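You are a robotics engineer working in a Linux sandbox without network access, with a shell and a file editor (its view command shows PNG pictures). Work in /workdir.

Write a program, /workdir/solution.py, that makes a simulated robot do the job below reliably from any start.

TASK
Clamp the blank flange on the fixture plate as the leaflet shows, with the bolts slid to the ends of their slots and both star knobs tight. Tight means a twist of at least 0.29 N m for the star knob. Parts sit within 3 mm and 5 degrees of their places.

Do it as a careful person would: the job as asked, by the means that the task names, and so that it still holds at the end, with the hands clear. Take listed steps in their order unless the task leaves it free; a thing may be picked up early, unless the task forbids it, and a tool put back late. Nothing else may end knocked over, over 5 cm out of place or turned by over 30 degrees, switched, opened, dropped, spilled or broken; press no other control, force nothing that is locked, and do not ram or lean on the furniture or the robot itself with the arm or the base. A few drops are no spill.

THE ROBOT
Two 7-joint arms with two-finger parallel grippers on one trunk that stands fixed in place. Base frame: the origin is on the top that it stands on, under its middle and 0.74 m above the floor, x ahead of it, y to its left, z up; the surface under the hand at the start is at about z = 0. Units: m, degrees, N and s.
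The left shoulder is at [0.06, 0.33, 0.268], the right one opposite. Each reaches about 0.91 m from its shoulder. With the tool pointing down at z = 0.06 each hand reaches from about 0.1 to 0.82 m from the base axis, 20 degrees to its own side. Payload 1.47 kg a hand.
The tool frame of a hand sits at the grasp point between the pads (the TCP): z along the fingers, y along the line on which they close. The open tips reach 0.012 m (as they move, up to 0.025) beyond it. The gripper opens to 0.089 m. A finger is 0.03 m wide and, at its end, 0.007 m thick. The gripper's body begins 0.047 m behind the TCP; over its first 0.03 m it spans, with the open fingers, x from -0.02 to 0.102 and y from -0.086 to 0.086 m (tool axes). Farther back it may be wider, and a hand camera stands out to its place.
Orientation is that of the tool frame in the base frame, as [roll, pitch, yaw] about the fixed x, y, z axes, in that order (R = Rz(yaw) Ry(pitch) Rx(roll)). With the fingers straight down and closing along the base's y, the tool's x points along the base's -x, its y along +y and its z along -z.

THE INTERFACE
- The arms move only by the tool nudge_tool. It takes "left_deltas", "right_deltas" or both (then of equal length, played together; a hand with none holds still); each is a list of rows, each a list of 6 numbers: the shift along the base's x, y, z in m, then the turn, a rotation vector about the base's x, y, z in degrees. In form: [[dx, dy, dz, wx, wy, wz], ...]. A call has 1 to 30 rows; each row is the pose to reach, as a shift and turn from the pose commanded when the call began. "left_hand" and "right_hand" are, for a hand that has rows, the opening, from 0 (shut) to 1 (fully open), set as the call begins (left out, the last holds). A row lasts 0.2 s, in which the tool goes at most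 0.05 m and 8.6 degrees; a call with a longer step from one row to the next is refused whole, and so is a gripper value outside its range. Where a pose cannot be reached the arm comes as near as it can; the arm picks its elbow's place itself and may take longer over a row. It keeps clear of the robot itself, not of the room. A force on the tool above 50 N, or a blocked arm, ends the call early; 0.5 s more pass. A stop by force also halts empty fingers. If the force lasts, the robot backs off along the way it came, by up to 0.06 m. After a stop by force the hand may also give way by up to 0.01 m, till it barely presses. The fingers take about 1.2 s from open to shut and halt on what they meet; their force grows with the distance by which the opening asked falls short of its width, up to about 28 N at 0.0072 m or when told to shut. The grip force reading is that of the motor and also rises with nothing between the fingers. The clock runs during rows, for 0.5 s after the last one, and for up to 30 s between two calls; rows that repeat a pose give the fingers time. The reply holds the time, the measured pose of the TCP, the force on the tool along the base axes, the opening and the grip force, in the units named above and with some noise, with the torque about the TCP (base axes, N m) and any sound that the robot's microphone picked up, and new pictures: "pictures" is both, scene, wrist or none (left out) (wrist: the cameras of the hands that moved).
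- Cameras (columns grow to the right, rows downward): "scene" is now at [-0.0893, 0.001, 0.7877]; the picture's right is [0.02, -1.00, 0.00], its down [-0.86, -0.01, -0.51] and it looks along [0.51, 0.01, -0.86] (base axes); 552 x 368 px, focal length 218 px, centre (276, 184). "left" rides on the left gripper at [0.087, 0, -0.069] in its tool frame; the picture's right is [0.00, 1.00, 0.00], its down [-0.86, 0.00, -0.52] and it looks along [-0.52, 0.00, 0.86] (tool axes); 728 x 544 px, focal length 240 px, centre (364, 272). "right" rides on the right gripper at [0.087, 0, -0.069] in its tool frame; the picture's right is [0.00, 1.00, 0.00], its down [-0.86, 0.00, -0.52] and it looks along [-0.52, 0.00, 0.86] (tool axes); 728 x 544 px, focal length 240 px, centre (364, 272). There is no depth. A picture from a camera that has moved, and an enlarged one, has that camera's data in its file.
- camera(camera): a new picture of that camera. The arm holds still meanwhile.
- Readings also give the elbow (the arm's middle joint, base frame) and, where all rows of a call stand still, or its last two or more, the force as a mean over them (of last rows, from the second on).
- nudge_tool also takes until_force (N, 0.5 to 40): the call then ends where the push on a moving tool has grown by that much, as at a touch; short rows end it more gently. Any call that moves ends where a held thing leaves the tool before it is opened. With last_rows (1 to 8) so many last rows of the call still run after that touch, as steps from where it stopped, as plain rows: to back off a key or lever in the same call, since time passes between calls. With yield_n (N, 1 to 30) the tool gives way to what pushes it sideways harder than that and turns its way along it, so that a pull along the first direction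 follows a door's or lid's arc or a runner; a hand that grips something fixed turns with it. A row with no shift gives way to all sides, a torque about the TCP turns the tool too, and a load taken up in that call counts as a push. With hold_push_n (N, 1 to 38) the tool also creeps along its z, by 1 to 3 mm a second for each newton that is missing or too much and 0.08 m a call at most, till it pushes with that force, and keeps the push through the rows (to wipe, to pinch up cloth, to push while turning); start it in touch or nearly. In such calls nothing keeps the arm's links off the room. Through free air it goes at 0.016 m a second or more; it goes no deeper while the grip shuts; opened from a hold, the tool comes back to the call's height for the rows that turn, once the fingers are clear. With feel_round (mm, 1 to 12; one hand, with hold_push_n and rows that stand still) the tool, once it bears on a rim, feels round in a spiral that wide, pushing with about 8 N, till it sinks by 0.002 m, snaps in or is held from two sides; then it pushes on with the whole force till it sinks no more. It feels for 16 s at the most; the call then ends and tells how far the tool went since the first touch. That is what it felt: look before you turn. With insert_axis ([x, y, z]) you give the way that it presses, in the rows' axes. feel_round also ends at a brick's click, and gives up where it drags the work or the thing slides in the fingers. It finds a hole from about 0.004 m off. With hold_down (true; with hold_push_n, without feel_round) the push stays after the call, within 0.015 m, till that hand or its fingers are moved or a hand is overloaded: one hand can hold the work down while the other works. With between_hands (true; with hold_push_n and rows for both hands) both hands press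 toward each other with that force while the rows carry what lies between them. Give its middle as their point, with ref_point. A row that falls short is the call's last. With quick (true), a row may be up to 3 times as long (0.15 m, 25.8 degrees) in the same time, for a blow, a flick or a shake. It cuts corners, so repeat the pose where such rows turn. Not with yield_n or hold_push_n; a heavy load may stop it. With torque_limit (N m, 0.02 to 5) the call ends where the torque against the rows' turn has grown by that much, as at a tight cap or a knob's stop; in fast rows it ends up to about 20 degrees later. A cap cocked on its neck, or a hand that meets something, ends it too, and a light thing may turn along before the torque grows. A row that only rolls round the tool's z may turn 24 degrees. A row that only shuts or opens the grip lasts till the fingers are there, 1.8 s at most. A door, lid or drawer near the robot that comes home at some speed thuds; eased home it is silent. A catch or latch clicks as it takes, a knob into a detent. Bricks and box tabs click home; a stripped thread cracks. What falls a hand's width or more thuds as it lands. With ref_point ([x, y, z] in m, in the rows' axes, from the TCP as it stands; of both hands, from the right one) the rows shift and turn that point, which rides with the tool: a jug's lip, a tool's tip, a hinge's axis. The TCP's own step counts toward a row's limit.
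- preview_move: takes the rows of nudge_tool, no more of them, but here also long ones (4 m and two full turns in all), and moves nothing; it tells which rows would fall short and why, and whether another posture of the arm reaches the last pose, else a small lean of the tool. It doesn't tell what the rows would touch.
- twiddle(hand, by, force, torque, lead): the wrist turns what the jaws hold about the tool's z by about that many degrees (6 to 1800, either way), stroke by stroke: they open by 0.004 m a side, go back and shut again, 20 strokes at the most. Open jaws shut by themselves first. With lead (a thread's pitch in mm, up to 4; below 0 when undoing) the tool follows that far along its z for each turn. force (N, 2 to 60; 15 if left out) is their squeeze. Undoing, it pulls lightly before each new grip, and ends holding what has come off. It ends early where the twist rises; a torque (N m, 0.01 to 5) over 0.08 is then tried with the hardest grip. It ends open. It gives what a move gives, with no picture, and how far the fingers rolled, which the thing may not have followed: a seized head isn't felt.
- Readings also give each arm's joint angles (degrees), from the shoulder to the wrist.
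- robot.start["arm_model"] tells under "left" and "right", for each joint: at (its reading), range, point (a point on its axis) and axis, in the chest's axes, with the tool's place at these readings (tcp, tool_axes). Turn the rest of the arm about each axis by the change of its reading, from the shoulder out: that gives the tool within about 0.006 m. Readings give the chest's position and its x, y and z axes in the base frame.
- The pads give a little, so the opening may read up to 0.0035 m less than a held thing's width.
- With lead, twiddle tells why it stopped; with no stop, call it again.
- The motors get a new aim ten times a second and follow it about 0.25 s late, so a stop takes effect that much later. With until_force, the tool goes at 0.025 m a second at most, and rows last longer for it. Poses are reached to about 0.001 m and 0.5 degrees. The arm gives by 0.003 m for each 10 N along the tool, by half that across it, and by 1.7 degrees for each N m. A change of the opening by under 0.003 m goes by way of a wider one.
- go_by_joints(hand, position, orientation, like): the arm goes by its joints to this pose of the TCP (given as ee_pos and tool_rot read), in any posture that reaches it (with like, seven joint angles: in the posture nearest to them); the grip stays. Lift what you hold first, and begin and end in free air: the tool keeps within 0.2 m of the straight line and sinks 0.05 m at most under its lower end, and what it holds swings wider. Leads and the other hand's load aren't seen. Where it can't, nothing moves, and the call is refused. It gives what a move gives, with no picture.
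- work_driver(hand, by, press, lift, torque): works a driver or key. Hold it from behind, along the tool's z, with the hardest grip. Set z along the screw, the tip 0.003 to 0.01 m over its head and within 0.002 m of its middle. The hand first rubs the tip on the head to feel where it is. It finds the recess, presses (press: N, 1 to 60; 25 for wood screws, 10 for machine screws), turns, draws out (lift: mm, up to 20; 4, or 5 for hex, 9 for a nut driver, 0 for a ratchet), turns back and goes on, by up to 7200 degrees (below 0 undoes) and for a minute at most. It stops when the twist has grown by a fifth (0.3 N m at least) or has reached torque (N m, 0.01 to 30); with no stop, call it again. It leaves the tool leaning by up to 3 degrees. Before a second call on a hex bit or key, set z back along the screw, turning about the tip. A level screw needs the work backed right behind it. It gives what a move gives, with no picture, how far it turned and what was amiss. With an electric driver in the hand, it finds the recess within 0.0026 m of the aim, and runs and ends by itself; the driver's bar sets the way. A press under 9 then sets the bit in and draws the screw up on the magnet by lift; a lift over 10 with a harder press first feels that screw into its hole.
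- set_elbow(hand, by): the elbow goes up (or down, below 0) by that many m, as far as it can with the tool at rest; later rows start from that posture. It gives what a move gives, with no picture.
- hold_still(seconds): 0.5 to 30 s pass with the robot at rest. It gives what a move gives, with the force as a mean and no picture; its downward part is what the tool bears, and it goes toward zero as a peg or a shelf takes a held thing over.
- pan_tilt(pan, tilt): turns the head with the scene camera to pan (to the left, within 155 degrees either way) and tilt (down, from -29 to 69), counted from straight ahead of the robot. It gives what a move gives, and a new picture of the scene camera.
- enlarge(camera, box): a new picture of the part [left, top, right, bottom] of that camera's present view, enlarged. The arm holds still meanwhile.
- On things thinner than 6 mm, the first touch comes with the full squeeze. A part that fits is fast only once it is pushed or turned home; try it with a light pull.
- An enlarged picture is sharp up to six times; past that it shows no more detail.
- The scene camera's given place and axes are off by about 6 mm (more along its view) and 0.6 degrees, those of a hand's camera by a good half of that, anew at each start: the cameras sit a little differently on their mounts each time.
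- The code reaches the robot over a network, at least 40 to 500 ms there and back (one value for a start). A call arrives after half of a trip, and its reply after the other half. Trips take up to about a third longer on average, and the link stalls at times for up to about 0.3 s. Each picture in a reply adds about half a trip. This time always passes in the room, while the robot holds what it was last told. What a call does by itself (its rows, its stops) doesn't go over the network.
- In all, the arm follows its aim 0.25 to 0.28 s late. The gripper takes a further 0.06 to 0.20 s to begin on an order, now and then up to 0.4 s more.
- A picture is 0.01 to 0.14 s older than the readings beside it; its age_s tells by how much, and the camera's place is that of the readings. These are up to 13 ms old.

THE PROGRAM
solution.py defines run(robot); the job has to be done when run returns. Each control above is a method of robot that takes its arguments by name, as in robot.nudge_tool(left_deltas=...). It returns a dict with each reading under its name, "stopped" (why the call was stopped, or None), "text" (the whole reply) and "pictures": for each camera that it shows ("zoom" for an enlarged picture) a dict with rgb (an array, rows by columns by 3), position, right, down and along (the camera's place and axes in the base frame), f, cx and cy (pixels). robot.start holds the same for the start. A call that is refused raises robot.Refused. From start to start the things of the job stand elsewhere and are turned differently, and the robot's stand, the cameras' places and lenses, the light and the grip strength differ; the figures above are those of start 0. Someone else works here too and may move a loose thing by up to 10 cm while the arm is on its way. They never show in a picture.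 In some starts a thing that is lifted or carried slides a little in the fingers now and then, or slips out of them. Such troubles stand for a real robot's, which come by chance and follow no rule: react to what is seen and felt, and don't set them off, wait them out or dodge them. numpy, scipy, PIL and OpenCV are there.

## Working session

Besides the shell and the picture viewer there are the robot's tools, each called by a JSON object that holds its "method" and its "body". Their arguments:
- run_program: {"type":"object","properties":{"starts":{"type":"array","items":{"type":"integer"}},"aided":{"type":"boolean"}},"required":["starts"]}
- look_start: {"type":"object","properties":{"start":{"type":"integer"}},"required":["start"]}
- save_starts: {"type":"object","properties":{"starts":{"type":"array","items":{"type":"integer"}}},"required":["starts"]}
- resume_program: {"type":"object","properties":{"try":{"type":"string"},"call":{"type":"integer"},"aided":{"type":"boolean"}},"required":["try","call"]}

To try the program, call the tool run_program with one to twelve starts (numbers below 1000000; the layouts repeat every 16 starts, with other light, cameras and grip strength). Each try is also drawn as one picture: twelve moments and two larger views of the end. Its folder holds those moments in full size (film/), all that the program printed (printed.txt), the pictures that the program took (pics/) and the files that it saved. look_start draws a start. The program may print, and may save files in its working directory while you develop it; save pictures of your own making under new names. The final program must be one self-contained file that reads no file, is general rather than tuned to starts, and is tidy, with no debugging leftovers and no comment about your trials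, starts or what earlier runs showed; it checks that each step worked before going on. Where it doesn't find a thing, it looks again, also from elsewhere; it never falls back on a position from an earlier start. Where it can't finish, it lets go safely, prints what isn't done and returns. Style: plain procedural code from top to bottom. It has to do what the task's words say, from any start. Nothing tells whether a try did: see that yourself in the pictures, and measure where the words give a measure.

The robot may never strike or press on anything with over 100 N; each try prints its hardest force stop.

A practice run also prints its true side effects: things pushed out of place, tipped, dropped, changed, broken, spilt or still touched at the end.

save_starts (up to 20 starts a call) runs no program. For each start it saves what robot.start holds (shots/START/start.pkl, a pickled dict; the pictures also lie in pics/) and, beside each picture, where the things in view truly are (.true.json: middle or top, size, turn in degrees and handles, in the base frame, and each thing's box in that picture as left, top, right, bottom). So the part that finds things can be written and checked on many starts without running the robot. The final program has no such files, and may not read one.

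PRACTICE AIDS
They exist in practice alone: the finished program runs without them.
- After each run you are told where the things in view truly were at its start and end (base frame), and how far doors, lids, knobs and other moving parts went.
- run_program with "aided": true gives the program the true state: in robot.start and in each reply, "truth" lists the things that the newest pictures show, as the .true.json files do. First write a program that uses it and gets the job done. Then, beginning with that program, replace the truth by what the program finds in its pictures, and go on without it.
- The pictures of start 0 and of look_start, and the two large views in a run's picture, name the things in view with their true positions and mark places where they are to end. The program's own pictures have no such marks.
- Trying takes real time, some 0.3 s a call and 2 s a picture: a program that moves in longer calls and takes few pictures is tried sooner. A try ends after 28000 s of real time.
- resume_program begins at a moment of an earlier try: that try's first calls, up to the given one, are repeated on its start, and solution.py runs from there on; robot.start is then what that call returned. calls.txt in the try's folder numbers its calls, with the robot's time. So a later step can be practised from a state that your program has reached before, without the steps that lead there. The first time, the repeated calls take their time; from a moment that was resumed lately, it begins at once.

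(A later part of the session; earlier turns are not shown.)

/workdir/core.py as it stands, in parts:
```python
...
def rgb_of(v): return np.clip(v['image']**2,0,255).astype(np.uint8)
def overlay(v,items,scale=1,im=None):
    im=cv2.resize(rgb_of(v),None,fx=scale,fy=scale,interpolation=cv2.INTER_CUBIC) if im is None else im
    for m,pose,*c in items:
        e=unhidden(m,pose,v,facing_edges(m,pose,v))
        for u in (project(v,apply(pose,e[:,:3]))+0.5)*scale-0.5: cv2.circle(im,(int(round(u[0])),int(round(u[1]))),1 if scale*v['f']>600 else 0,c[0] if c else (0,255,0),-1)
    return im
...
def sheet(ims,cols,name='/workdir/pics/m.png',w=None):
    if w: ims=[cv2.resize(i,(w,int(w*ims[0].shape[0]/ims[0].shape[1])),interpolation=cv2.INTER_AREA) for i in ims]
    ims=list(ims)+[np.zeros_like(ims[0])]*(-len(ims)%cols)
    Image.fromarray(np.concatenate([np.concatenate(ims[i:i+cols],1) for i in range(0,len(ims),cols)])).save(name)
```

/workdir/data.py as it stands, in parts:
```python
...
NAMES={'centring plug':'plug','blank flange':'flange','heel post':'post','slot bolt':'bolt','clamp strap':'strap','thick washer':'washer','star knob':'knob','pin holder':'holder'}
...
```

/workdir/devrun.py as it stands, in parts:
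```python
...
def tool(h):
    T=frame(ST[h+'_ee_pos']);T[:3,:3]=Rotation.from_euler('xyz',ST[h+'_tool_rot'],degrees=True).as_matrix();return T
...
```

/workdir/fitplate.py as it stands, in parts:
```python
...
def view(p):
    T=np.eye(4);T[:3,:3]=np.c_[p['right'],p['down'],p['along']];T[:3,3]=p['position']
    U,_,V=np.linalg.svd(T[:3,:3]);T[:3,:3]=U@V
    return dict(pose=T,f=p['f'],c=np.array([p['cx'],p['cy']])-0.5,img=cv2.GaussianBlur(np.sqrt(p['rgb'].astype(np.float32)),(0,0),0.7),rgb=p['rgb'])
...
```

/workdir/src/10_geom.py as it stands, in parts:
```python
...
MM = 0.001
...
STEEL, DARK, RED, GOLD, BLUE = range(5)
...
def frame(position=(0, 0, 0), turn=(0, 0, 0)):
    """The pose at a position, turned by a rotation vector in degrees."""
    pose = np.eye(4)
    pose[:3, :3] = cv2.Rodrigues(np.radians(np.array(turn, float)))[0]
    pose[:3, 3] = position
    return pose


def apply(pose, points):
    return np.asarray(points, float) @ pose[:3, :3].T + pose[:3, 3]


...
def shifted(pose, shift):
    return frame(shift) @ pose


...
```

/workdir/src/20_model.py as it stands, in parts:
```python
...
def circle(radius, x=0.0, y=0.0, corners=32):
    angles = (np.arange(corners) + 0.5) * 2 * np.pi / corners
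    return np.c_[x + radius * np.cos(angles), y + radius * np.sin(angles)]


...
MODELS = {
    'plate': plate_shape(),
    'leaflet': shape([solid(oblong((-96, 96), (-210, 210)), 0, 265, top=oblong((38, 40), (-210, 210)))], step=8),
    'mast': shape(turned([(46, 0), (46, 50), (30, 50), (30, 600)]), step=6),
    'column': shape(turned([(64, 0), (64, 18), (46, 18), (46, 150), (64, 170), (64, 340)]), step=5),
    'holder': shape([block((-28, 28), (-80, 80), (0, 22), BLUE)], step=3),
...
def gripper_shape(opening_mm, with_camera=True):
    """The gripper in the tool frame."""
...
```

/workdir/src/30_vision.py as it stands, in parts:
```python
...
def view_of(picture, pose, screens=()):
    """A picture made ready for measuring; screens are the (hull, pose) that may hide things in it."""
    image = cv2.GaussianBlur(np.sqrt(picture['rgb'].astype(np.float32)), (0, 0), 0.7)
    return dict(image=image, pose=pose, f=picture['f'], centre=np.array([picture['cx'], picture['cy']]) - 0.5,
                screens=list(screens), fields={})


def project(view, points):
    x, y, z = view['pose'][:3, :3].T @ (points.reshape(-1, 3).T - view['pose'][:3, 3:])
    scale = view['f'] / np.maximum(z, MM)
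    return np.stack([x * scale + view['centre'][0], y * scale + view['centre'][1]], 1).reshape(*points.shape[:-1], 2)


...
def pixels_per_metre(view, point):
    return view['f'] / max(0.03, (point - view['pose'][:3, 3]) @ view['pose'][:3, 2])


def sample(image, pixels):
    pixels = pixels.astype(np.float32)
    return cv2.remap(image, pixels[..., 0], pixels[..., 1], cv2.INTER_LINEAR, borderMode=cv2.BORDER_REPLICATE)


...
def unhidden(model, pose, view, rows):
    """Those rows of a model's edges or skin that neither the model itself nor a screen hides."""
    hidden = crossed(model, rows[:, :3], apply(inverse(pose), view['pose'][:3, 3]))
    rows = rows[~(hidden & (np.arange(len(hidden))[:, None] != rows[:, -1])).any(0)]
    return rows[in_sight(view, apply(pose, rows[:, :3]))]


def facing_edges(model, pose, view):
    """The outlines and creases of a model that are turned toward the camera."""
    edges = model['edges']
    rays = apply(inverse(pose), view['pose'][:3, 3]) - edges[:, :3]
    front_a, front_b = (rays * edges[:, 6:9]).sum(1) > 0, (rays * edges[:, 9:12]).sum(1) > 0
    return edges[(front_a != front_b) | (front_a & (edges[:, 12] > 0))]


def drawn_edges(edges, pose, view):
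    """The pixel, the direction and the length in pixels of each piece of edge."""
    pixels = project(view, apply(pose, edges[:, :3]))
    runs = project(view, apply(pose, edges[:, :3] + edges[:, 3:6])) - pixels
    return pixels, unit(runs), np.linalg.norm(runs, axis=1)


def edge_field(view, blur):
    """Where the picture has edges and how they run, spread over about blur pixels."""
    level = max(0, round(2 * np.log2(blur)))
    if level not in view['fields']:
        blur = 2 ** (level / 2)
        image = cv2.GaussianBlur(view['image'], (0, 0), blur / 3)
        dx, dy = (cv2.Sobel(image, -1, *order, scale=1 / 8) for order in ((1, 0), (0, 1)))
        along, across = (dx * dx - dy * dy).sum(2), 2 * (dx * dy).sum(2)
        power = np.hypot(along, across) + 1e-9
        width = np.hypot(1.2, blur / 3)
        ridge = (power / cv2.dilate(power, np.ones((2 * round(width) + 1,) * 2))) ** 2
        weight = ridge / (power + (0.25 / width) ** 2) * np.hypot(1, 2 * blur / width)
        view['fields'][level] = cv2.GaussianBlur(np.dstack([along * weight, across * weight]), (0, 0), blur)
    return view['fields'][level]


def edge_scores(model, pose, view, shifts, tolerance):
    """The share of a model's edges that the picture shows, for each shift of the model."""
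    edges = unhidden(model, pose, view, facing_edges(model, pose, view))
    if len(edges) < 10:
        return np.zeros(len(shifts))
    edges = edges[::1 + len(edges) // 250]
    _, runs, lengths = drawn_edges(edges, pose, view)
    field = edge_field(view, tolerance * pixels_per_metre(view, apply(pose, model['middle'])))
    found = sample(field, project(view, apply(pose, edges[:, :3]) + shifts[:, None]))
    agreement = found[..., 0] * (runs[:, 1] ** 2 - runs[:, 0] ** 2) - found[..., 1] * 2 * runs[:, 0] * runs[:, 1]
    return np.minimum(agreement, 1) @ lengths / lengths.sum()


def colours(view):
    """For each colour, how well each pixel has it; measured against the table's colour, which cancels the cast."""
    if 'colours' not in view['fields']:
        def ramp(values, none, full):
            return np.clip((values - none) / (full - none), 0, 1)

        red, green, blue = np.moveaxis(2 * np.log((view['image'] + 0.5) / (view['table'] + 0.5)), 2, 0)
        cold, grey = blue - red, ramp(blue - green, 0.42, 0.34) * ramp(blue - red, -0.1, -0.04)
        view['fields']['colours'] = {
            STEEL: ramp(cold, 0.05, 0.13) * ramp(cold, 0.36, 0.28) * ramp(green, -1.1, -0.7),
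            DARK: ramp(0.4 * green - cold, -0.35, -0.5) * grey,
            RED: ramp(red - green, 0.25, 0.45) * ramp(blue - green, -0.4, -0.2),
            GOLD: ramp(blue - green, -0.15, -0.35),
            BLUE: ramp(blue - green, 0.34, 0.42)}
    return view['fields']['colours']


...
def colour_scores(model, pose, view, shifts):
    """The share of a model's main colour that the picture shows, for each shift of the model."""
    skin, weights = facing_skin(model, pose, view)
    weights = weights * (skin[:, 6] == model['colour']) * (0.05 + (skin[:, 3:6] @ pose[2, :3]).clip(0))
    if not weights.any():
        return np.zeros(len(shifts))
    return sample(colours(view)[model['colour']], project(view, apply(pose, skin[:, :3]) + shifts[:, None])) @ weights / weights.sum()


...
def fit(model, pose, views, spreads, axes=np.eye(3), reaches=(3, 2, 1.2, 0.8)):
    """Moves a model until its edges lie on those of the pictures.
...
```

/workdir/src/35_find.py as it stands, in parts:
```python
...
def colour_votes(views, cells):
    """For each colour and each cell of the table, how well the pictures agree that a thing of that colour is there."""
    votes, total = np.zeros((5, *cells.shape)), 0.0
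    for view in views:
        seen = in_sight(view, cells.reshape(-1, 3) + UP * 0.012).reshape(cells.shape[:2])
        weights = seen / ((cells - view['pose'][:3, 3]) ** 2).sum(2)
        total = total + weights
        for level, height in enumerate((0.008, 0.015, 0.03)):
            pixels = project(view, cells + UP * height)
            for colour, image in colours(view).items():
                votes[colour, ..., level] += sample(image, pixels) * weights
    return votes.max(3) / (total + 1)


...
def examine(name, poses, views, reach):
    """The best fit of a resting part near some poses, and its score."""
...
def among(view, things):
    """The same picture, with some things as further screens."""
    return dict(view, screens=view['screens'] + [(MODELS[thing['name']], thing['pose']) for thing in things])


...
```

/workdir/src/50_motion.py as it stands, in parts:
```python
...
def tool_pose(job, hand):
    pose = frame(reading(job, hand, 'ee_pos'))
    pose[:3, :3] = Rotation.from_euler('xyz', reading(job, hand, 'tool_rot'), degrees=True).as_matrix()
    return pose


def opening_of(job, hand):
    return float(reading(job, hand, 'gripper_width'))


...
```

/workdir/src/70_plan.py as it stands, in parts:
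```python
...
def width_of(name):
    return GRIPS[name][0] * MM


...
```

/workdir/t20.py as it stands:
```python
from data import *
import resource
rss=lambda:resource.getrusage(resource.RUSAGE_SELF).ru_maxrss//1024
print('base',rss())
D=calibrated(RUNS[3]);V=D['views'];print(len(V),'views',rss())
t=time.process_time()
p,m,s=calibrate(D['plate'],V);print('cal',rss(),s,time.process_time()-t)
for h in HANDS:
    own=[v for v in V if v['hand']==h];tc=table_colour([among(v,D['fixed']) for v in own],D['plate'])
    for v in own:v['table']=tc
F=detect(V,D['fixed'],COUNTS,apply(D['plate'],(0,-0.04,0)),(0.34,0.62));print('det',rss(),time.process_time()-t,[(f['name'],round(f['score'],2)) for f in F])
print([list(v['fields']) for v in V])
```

View /workdir/pics/m.png

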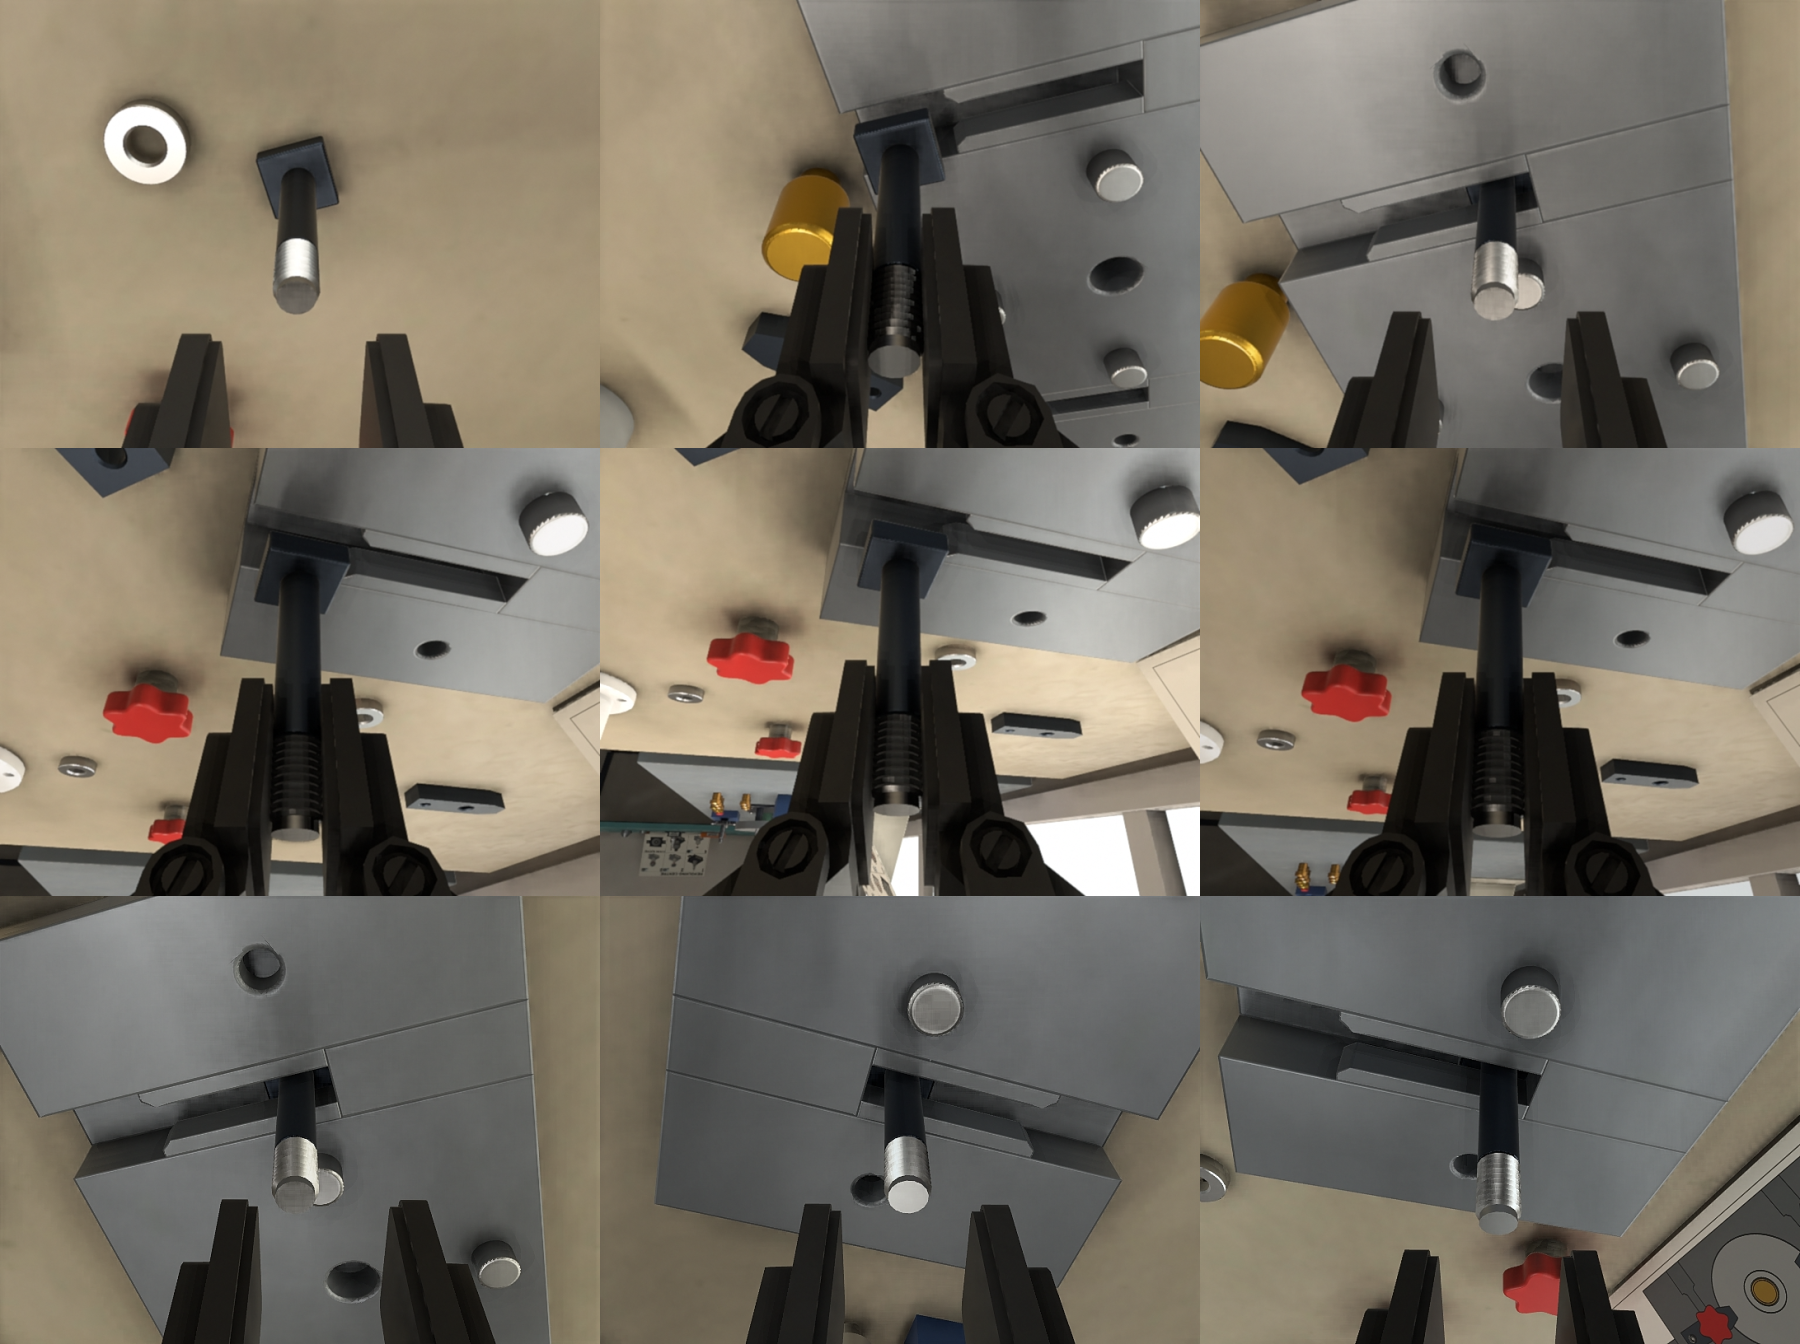

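```bash
cd /workdir && cat >> data.py <<'E'
def zooms(d):
    """all enlarged hand views of a full dev run, with calibrated mounts; each with the nearest true part to the picture's middle"""
    log=pickle.load(open(d+'/log.pkl','rb'));snaps=pickle.load(open(d+'/snap.pkl','rb'))
    files=sorted(f for f in glob.glob(d+'/pics/*.png') if not f.split('/')[-1].startswith('000'))
    now={};k=0;out=[]
    for n,(name,kw,r) in enumerate(log):
        now.update(r)
        if name=='start':continue
        for cam,p in (r.get('pictures') or {}).items():
            k+=1
            if cam!='zoom' or n<snaps[0][0]:continue
            sn=[s for s in snaps if s[0]<n][-1];job=pickle.loads(sn[2]);job['now']=now
            h=kw['camera'];tool=tool_pose(job,h);w=opening_of(job,h)
            def load(p=p,f=files[k-1],tool=tool,job=job,h=h,w=w):
                return dict(view_of(dict(p,rgb=np.array(Image.open(f).convert('RGB'))),tool@job['mounts'][h],[(gripper_shape(round(w/MM),with_camera=False),tool)]),hand=h,tool=tool,**job['tints'][h])
            part=sn[1][0];T=[t for t in r.get('truth') or [] if NAMES.get(t['name'])==part]
            if not T:continue
            t=min(T,key=lambda t:np.linalg.norm(t['centre']-tool[:3,3]))
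            if np.linalg.norm(t['centre']-tool[:3,3])>0.15:continue
            pose=frame(t['centre'],(0,0,t['yaw']+180*(part=='strap')))@frame(-MODELS[part]['middle'])
            kind='held' if w<width_of(part)+0.004 else 'seat' if pose[2,3]>0.006 else 'rest'
            things=[x for x in job['things'] if x['name']!=part or any(x is y for y in job['seated'].values())]
            out.append(dict(run=d,call=n,name=part,side=sn[1][1],kind=kind,pose=pose,tilt=t['tilt'],load=load,tool=tool,things=things,job=job,file=files[k-1]))
    return out
E
cat > t21.py <<'E'
from data import *
Z=[z for d in ['runs/018_start269','runs/017_start0'] for z in zooms(d) if z['kind']=='held']
ims=[]
for z in Z:
    print(z['run'],z['call'],z['name'],z['tilt'])
for z in [Z[i] for i in (0,1,4,6,8,9,10,12,14,15,17,18)]:
    v=among(z['load'](),z['things']);m=MODELS[z['name']];p=fit(m,z['pose'],[v],[0.5,0.5,0.5,0,0.2,1],z['tool'][:3,:3])
    im=overlay(v,[(m,p)]);c=project(v,apply(p,m['middle'])).astype(int);x=np.clip(c[0]-200,0,328);ims.append(im[52:492,x:x+400])
sheet(ims,4)
E
python3 t21.py
```

```text
runs/018_start269 60 bolt 1
runs/018_start269 82 bolt 1
runs/018_start269 84 bolt 9
runs/018_start269 86 bolt 4
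runs/017_start0 59 bolt 1
runs/017_start0 81 bolt 0
runs/017_start0 107 post 0
runs/017_start0 127 post 0
runs/017_start0 146 plug 0
runs/017_start0 165 flange 0
runs/017_start0 184 strap 1
runs/017_start0 202 strap 0
runs/017_start0 221 washer 0
runs/017_start0 239 washer 0
runs/017_start0 258 knob 1
runs/017_start0 274 knob 0
runs/017_start0 276 knob 0
runs/017_start0 354 knob 0
runs/017_start0 370 knob 0
```

View /workdir/pics/m.png

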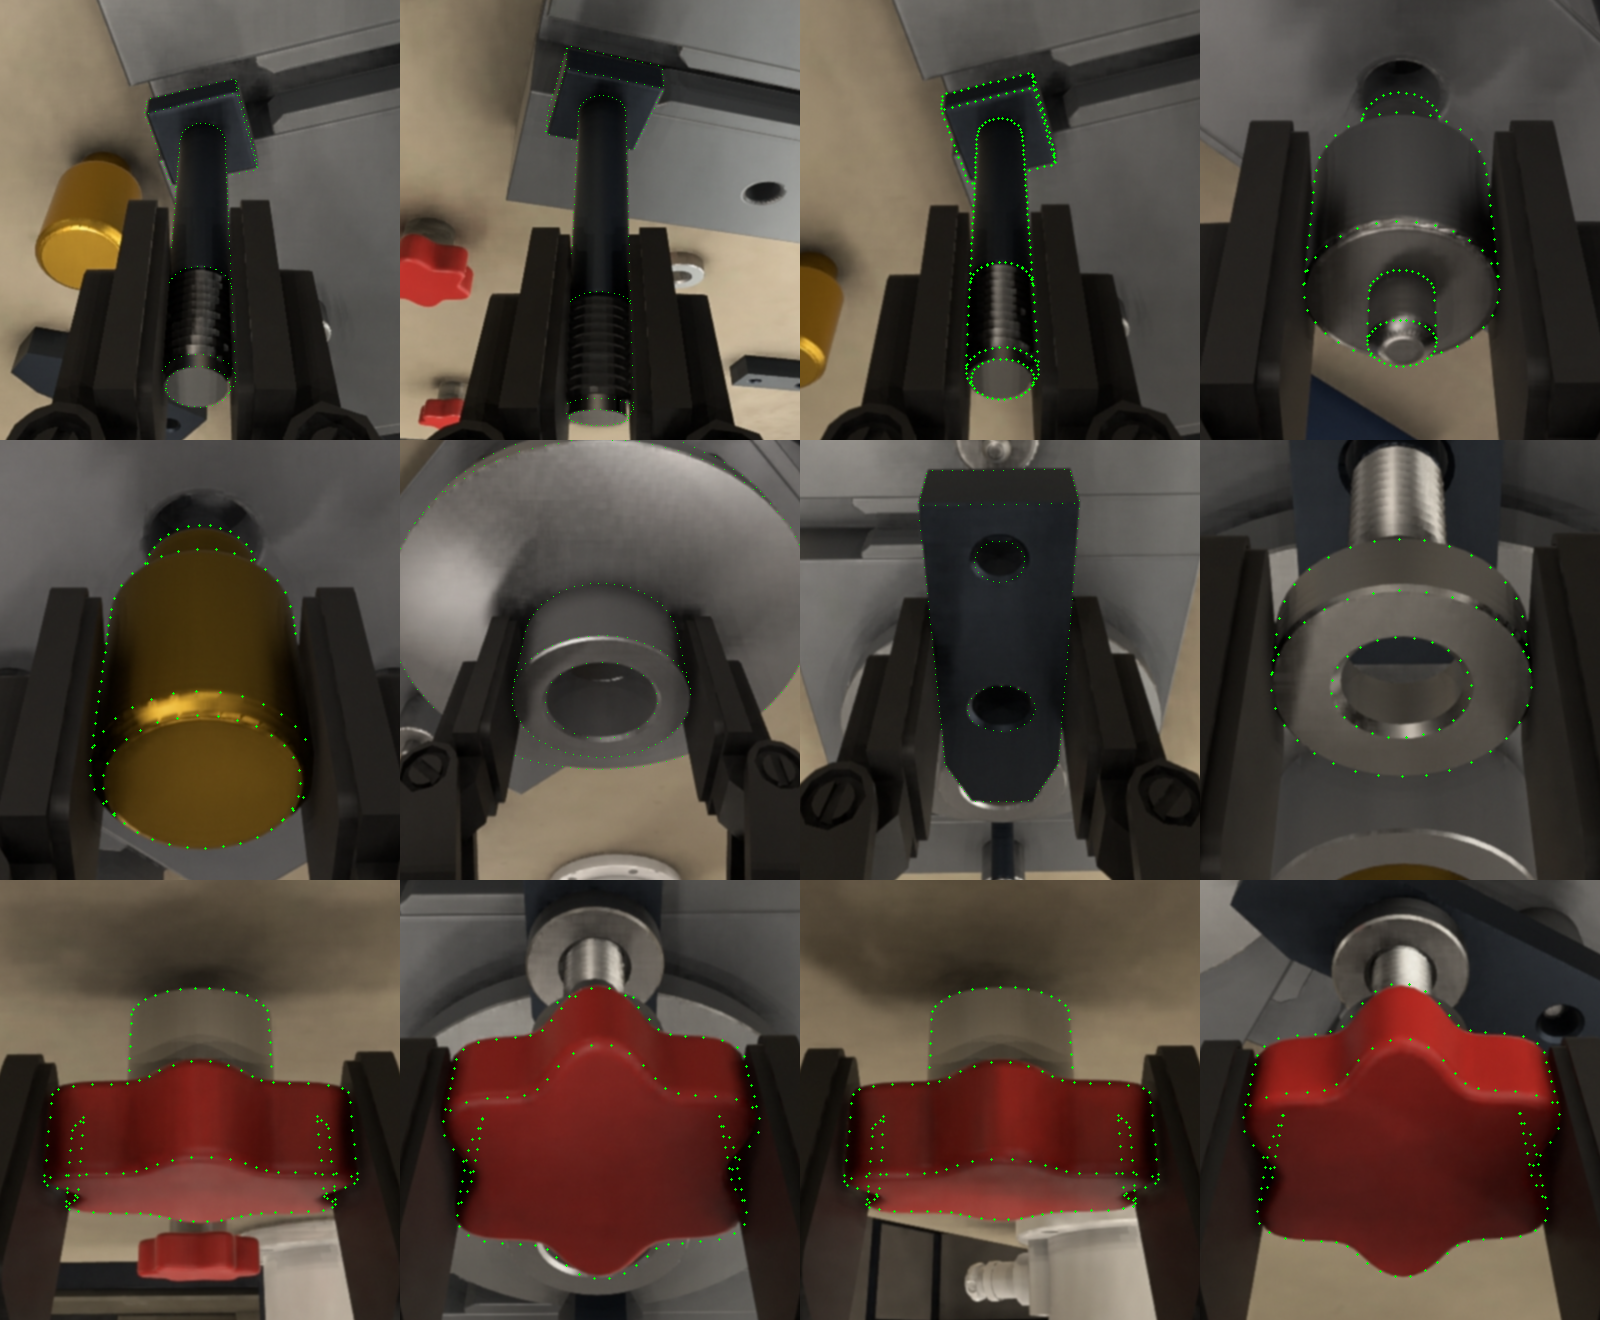

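```bash
cd /workdir && python3 - <<'E'
p='src/30_vision.py';s=open(p).read()
s=s.replace("""        view['fields'][level] = cv2.GaussianBlur(np.dstack([along * weight, across * weight]), (0, 0), blur)
""","""        field = cv2.GaussianBlur(np.dstack([along * weight, across * weight]), (0, 0), blur)
        view['fields'][level] = (field * 50 + 128.5).clip(0, 255).astype(np.uint8)
""")
s=s.replace('''"""Where the picture has edges and how they run, spread over about blur pixels."""''','''"""Where the picture has edges and how they run, spread over about blur pixels; 128 is none, 50 off it a full one."""''')
s=s.replace("found = sample(field, project(view, apply(pose, edges[:, :3]) + shifts[:, None]))","found = (sample(field, project(view, apply(pose, edges[:, :3]) + shifts[:, None])) - 128.0) / 50")
s=s.replace("""        view['fields']['colours'] = {
""","""        shares = {
""")
s=s.replace("""            BLUE: ramp(blue - green, 0.34, 0.42)}
""","""            BLUE: ramp(blue - green, 0.34, 0.42)}
        view['fields']['colours'] = {colour: (share * 255).astype(np.uint8) for colour, share in shares.items()}
""")
s=s.replace('"""For each colour, how well each pixel has it; measured','"""For each colour, how well each pixel has it (0 to 255); measured')
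s=s.replace("+ shifts[:, None])) @ weights / weights.sum()","+ shifts[:, None])) @ weights / weights.sum() / 255")
open(p,'w').write(s)
p='src/35_find.py';s=open(p).read()
s=s.replace("+= sample(image, pixels) * weights","+= sample(image, pixels) * weights / 255")
open(p,'w').write(s)
E
python3 t20.py | head -4
cat > t22.py <<'E'
from data import *
Z=[z for d in ['runs/018_start269','runs/018_start257','runs/018_start271','runs/017_start0'] for z in zooms(d) if z['kind']!='held']
for z in Z:
    v=among(z['load'](),z['things']);m=MODELS[z['name']];o=np.zeros((1,3))
    p,s=examine(z['name'],[z['pose']],[v],0.008)
    fal=[examine(z['name'],[shifted(z['pose'],d)],[v],0.008)[1] for d in ((0.03,0,0),(-0.03,0,0),(0,0.03,0),(0,-0.03,0))]
    print(z['run'][-8:],z['call'],z['kind'],z['name'],'%.2f'%s,'edge %.2f col %.2f'%(edge_scores(m,p,v,o,0.002)[0],colour_scores(m,p,v,o)[0]),((p-z['pose'])[:3,3]*1000).round(1),np.round(fal,2))
E
python3 t22.py
```

```text
base 87
22 views 198
cal 290 0.5700711198846853 19.654762714
det 375 58.943204750999996 [('holder', np.float64(1.26)), ('flange', np.float64(1.11)), ('knob', np.float64(1.05)), ('strap', np.float64(1.01)), ('strap', np.float64(0.98)), ('plug', np.float64(0.85)), ('knob', np.float64(0.73)), ('bolt', np.float64(1.06)), ('post', np.float64(1.05)), ('post', np.float64(1.02)), ('bolt', np.float64(0.96)), ('washer', np.float64(0.9)), ('washer', np.float64(0.7))]Traceback (most recent call last):
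  File "/workdir/t22.py", line 2, in <module>
    Z=[z for d in ['runs/018_start269','runs/018_start257','runs/018_start271','runs/017_start0'] for z in zooms(d) if z['kind']!='held']
                                                                                                           ~~~~~^^^
  File "/workdir/data.py", line 48, in zooms
    sn=[s for s in snaps if s[0]<n][-1];job=pickle.loads(sn[2]);job['now']=now
       ~~~~~~~~~~~~~~~~~~~~~~~~~~~~^^^^
IndexError: list index out of range
```

```bash
cd /workdir && sed -i 's/n<snaps\[0\]\[0\]:continue/n<=snaps[0][0]:continue/' data.py && python3 t22.py
```

```text
start269 51 rest bolt 1.28 edge 0.62 col 0.97 [-0.1  0.5 -0. ] [0.11 0.1  0.04 0.04]
start269 69 seat bolt 0.80 edge 0.38 col 1.00 [-0.5 -0.4 -0. ] [ 0.04 -0.1   0.33  0.3 ]
start269 73 rest bolt 1.39 edge 0.65 col 1.00 [-0.6  0.2 -0. ] [0.06 0.12 0.05 0.11]
start257 50 rest bolt 1.27 edge 0.61 col 0.97 [ 0.2  0.3 -0. ] [0.04 0.05 0.08 0.03]
start257 68 seat bolt 0.55 edge 0.35 col 0.65 [ 0.1  0.3 -0. ] [ 0.07 -0.07  0.17  0.37]
start257 73 seat bolt 0.50 edge 0.25 col 0.92 [-0.   0.5 -0. ] [ 0.01 -0.08  0.05  0.17]
start257 75 seat bolt 0.76 edge 0.36 col 1.00 [-0.3  0.8 -0. ] [0.13 0.18 0.08 0.13]
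start257 77 seat bolt 0.68 edge 0.36 col 0.84 [ 0.2  0.6 -0. ] [0.03 0.21 0.04 0.01]
start257 132 rest bolt 1.19 edge 0.56 col 0.99 [ 0.1 -0.4 -0. ] [0.04 0.05 0.09 0.06]
start271 57 rest bolt 1.26 edge 0.60 col 1.00 [-0.   0.1 -0. ] [0.03 0.04 0.03 0.1 ]
start271 75 seat bolt 0.90 edge 0.52 col 0.74 [-0.2 -0.6 -0. ] [ 0.04 -0.19  0.25  0.1 ]
start271 80 rest bolt 1.36 edge 0.64 col 1.00 [0.6 0.4 0. ] [0.06 0.07 0.08 0.04]
start271 98 seat bolt 0.29 edge 0.34 col 0.20 [ 0.4  0.3 -0. ] [ 0.02 -0.23  0.2   0.28]
start271 101 seat bolt 0.69 edge 0.35 col 0.88 [ 0.3 -0.3 -0. ] [0.11 0.17 0.16 0.13]
start271 103 seat bolt 0.54 edge 0.26 col 0.98 [ 0.   0.5 -0. ] [ 0.02 -0.06  0.11  0.13]
start271 105 seat bolt 0.55 edge 0.29 col 0.86 [ 0.3  0.1 -0. ] [0.06 0.17 0.06 0.05]
7_start0 50 rest bolt 1.25 edge 0.59 col 1.00 [-0.1  0.6 -0. ] [0.04 0.04 0.01 0.03]
7_start0 68 seat bolt 0.76 edge 0.39 col 0.88 [ 0.5  0.  -0. ] [0.05 0.11 0.1  0.29]
7_start0 72 rest bolt 1.27 edge 0.60 col 1.00 [ 0.6 -0.3 -0. ] [0.09 0.09 0.07 0.04]
7_start0 94 seat bolt 1.01 edge 0.52 col 0.89 [ 0.3  0.1 -0. ] [0.01 0.05 0.2  0.07]
7_start0 99 rest post 1.56 edge 0.69 col 0.97 [-0.5  0.4 -0. ] [0.11 0.06 0.02 0.09]
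7_start0 113 seat post 1.90 edge 0.82 col 0.99 [-0.3  0.3 -0. ] [0.33 0.17 0.03 0.09]
7_start0 118 rest post 1.29 edge 0.58 col 0.94 [-1.3 -0.6  0. ] [0.13 0.23 0.08 0.07]
7_start0 133 seat post 1.31 edge 0.57 col 0.99 [-0.3 -0.1  0. ] [0.13 0.1  0.09 0.42]
7_start0 137 rest plug 1.46 edge 0.95 col 1.00 [-0.8  0.5 -0. ] [0.02 0.02 0.08 0.22]
7_start0 151 seat plug 1.50 edge 0.97 col 1.00 [-0.8  0.3  0. ] [0.04 0.04 0.13 0.05]
7_start0 156 rest flange 1.33 edge 0.87 col 0.99 [-0.4 -0.3 -0. ] [0.26 0.1  0.13 0.16]
7_start0 170 seat flange 1.35 edge 0.87 col 1.00 [-0.6  0.4  0. ] [0.15 0.18 0.22 0.31]
7_start0 176 rest strap 1.32 edge 0.86 col 1.00 [-0.2  0.6 -0. ] [0.13 0.11 0.44 0.19]
7_start0 189 seat strap 0.97 edge 0.63 col 1.00 [-0.   0.8 -0. ] [0.24 0.06 0.5  0.23]
7_start0 194 rest strap 1.28 edge 0.83 col 1.00 [ 0.7 -0.5 -0. ] [0.45 0.42 0.13 0.12]
7_start0 207 seat strap 1.10 edge 0.71 col 1.00 [-0.8  0.9 -0. ] [0.18 0.1  0.29 0.49]
7_start0 212 rest washer 1.42 edge 0.93 col 0.99 [ 0.4 -0.  -0. ] [0.03 0.03 0.04 0.04]
7_start0 226 seat washer 1.27 edge 0.83 col 0.99 [0.5 1.1 0. ] [0.15 0.34 0.07 0.01]
7_start0 231 rest washer 1.25 edge 0.83 col 0.98 [-0.   0.1  0. ] [0.03 0.17 0.06 0.03]
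7_start0 244 seat washer 1.20 edge 0.79 col 0.99 [1.  0.3 0. ] [0.14 0.23 0.21 0.1 ]
7_start0 249 rest knob 0.84 edge 0.57 col 0.95 [ 0.8 -0.5 -0. ] [ 0.43  0.17 -0.    0.05]
7_start0 266 rest knob 1.19 edge 0.78 col 0.98 [ 0.3  0.3 -0. ] [ 0.21  0.01 -0.01  0.01]
7_start0 340 seat knob 1.13 edge 0.75 col 0.98 [ 1.3  0.3 -0. ] [0.09 0.03 0.11 0.06]
7_start0 345 rest knob 0.84 edge 0.57 col 0.94 [ 1.   0.5 -0. ] [0.25 0.04 0.01 0.08]
7_start0 362 rest knob 1.24 edge 0.83 col 0.96 [-0.6  0.4 -0. ] [0.   0.18 0.04 0.01]
7_start0 437 seat knob 1.05 edge 0.69 col 0.99 [ 1.2 -0.8 -0. ] [0.11 0.15 0.09 0.09]
```

```bash
cd /workdir && cat > t23.py <<'E'
from data import *
Z=[z for d in ['runs/018_start269','runs/018_start257','runs/018_start271','runs/017_start0'] for z in zooms(d) if z['kind']=='seat' and z['name']=='bolt']
ims=[]
for z in Z:
    v=among(z['load'](),z['things']);m=MODELS[z['name']];o=np.zeros((1,3))
    p,s=examine(z['name'],[z['pose']],[v],0.008)
    print(z['run'][-8:],z['call'],'%.2f'%s,[round(edge_scores(m,p,v,o,t)[0],2) for t in (0.002,0.001,0.0005)])
    im=cv2.resize(rgb_of(v),None,fx=2,fy=2);e=unhidden(m,p,v,facing_edges(m,p,v));px,runs,L=drawn_edges(e,p,v)
    f=(sample(edge_field(v,0.002*pixels_per_metre(v,apply(p,m['middle']))),px[None])[0]-128.)/50;a=f[:,0]*(runs[:,1]**2-runs[:,0]**2)-f[:,1]*2*runs[:,0]*runs[:,1]
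    for u,aa in zip(px*2+0.5,a):cv2.circle(im,(int(u[0]),int(u[1])),2,(0,255,0) if aa>0.5 else (255,255,0) if aa>0.2 else (255,0,0),-1)
    c=(project(v,apply(p,m['middle']))*2).astype(int);x=np.clip(c[0]-150,0,1156);y=np.clip(c[1]-250,0,588);ims.append(im[y:y+500,x:x+300])
sheet(ims,6)
E
python3 t23.py
```

```text
start269 69 0.80 [np.float64(0.38), np.float64(0.53), np.float64(0.58)]
start257 68 0.55 [np.float64(0.35), np.float64(0.5), np.float64(0.54)]
start257 73 0.50 [np.float64(0.25), np.float64(0.37), np.float64(0.36)]
start257 75 0.76 [np.float64(0.36), np.float64(0.45), np.float64(0.42)]
start257 77 0.68 [np.float64(0.36), np.float64(0.48), np.float64(0.44)]
start271 75 0.90 [np.float64(0.52), np.float64(0.63), np.float64(0.63)]
start271 98 0.29 [np.float64(0.34), np.float64(0.5), np.float64(0.6)]
start271 101 0.69 [np.float64(0.35), np.float64(0.43), np.float64(0.4)]
start271 103 0.54 [np.float64(0.26), np.float64(0.42), np.float64(0.4)]
start271 105 0.55 [np.float64(0.29), np.float64(0.41), np.float64(0.39)]
7_start0 68 0.76 [np.float64(0.39), np.float64(0.56), np.float64(0.64)]
7_start0 94 1.01 [np.float64(0.52), np.float64(0.68), np.float64(0.71)]
```

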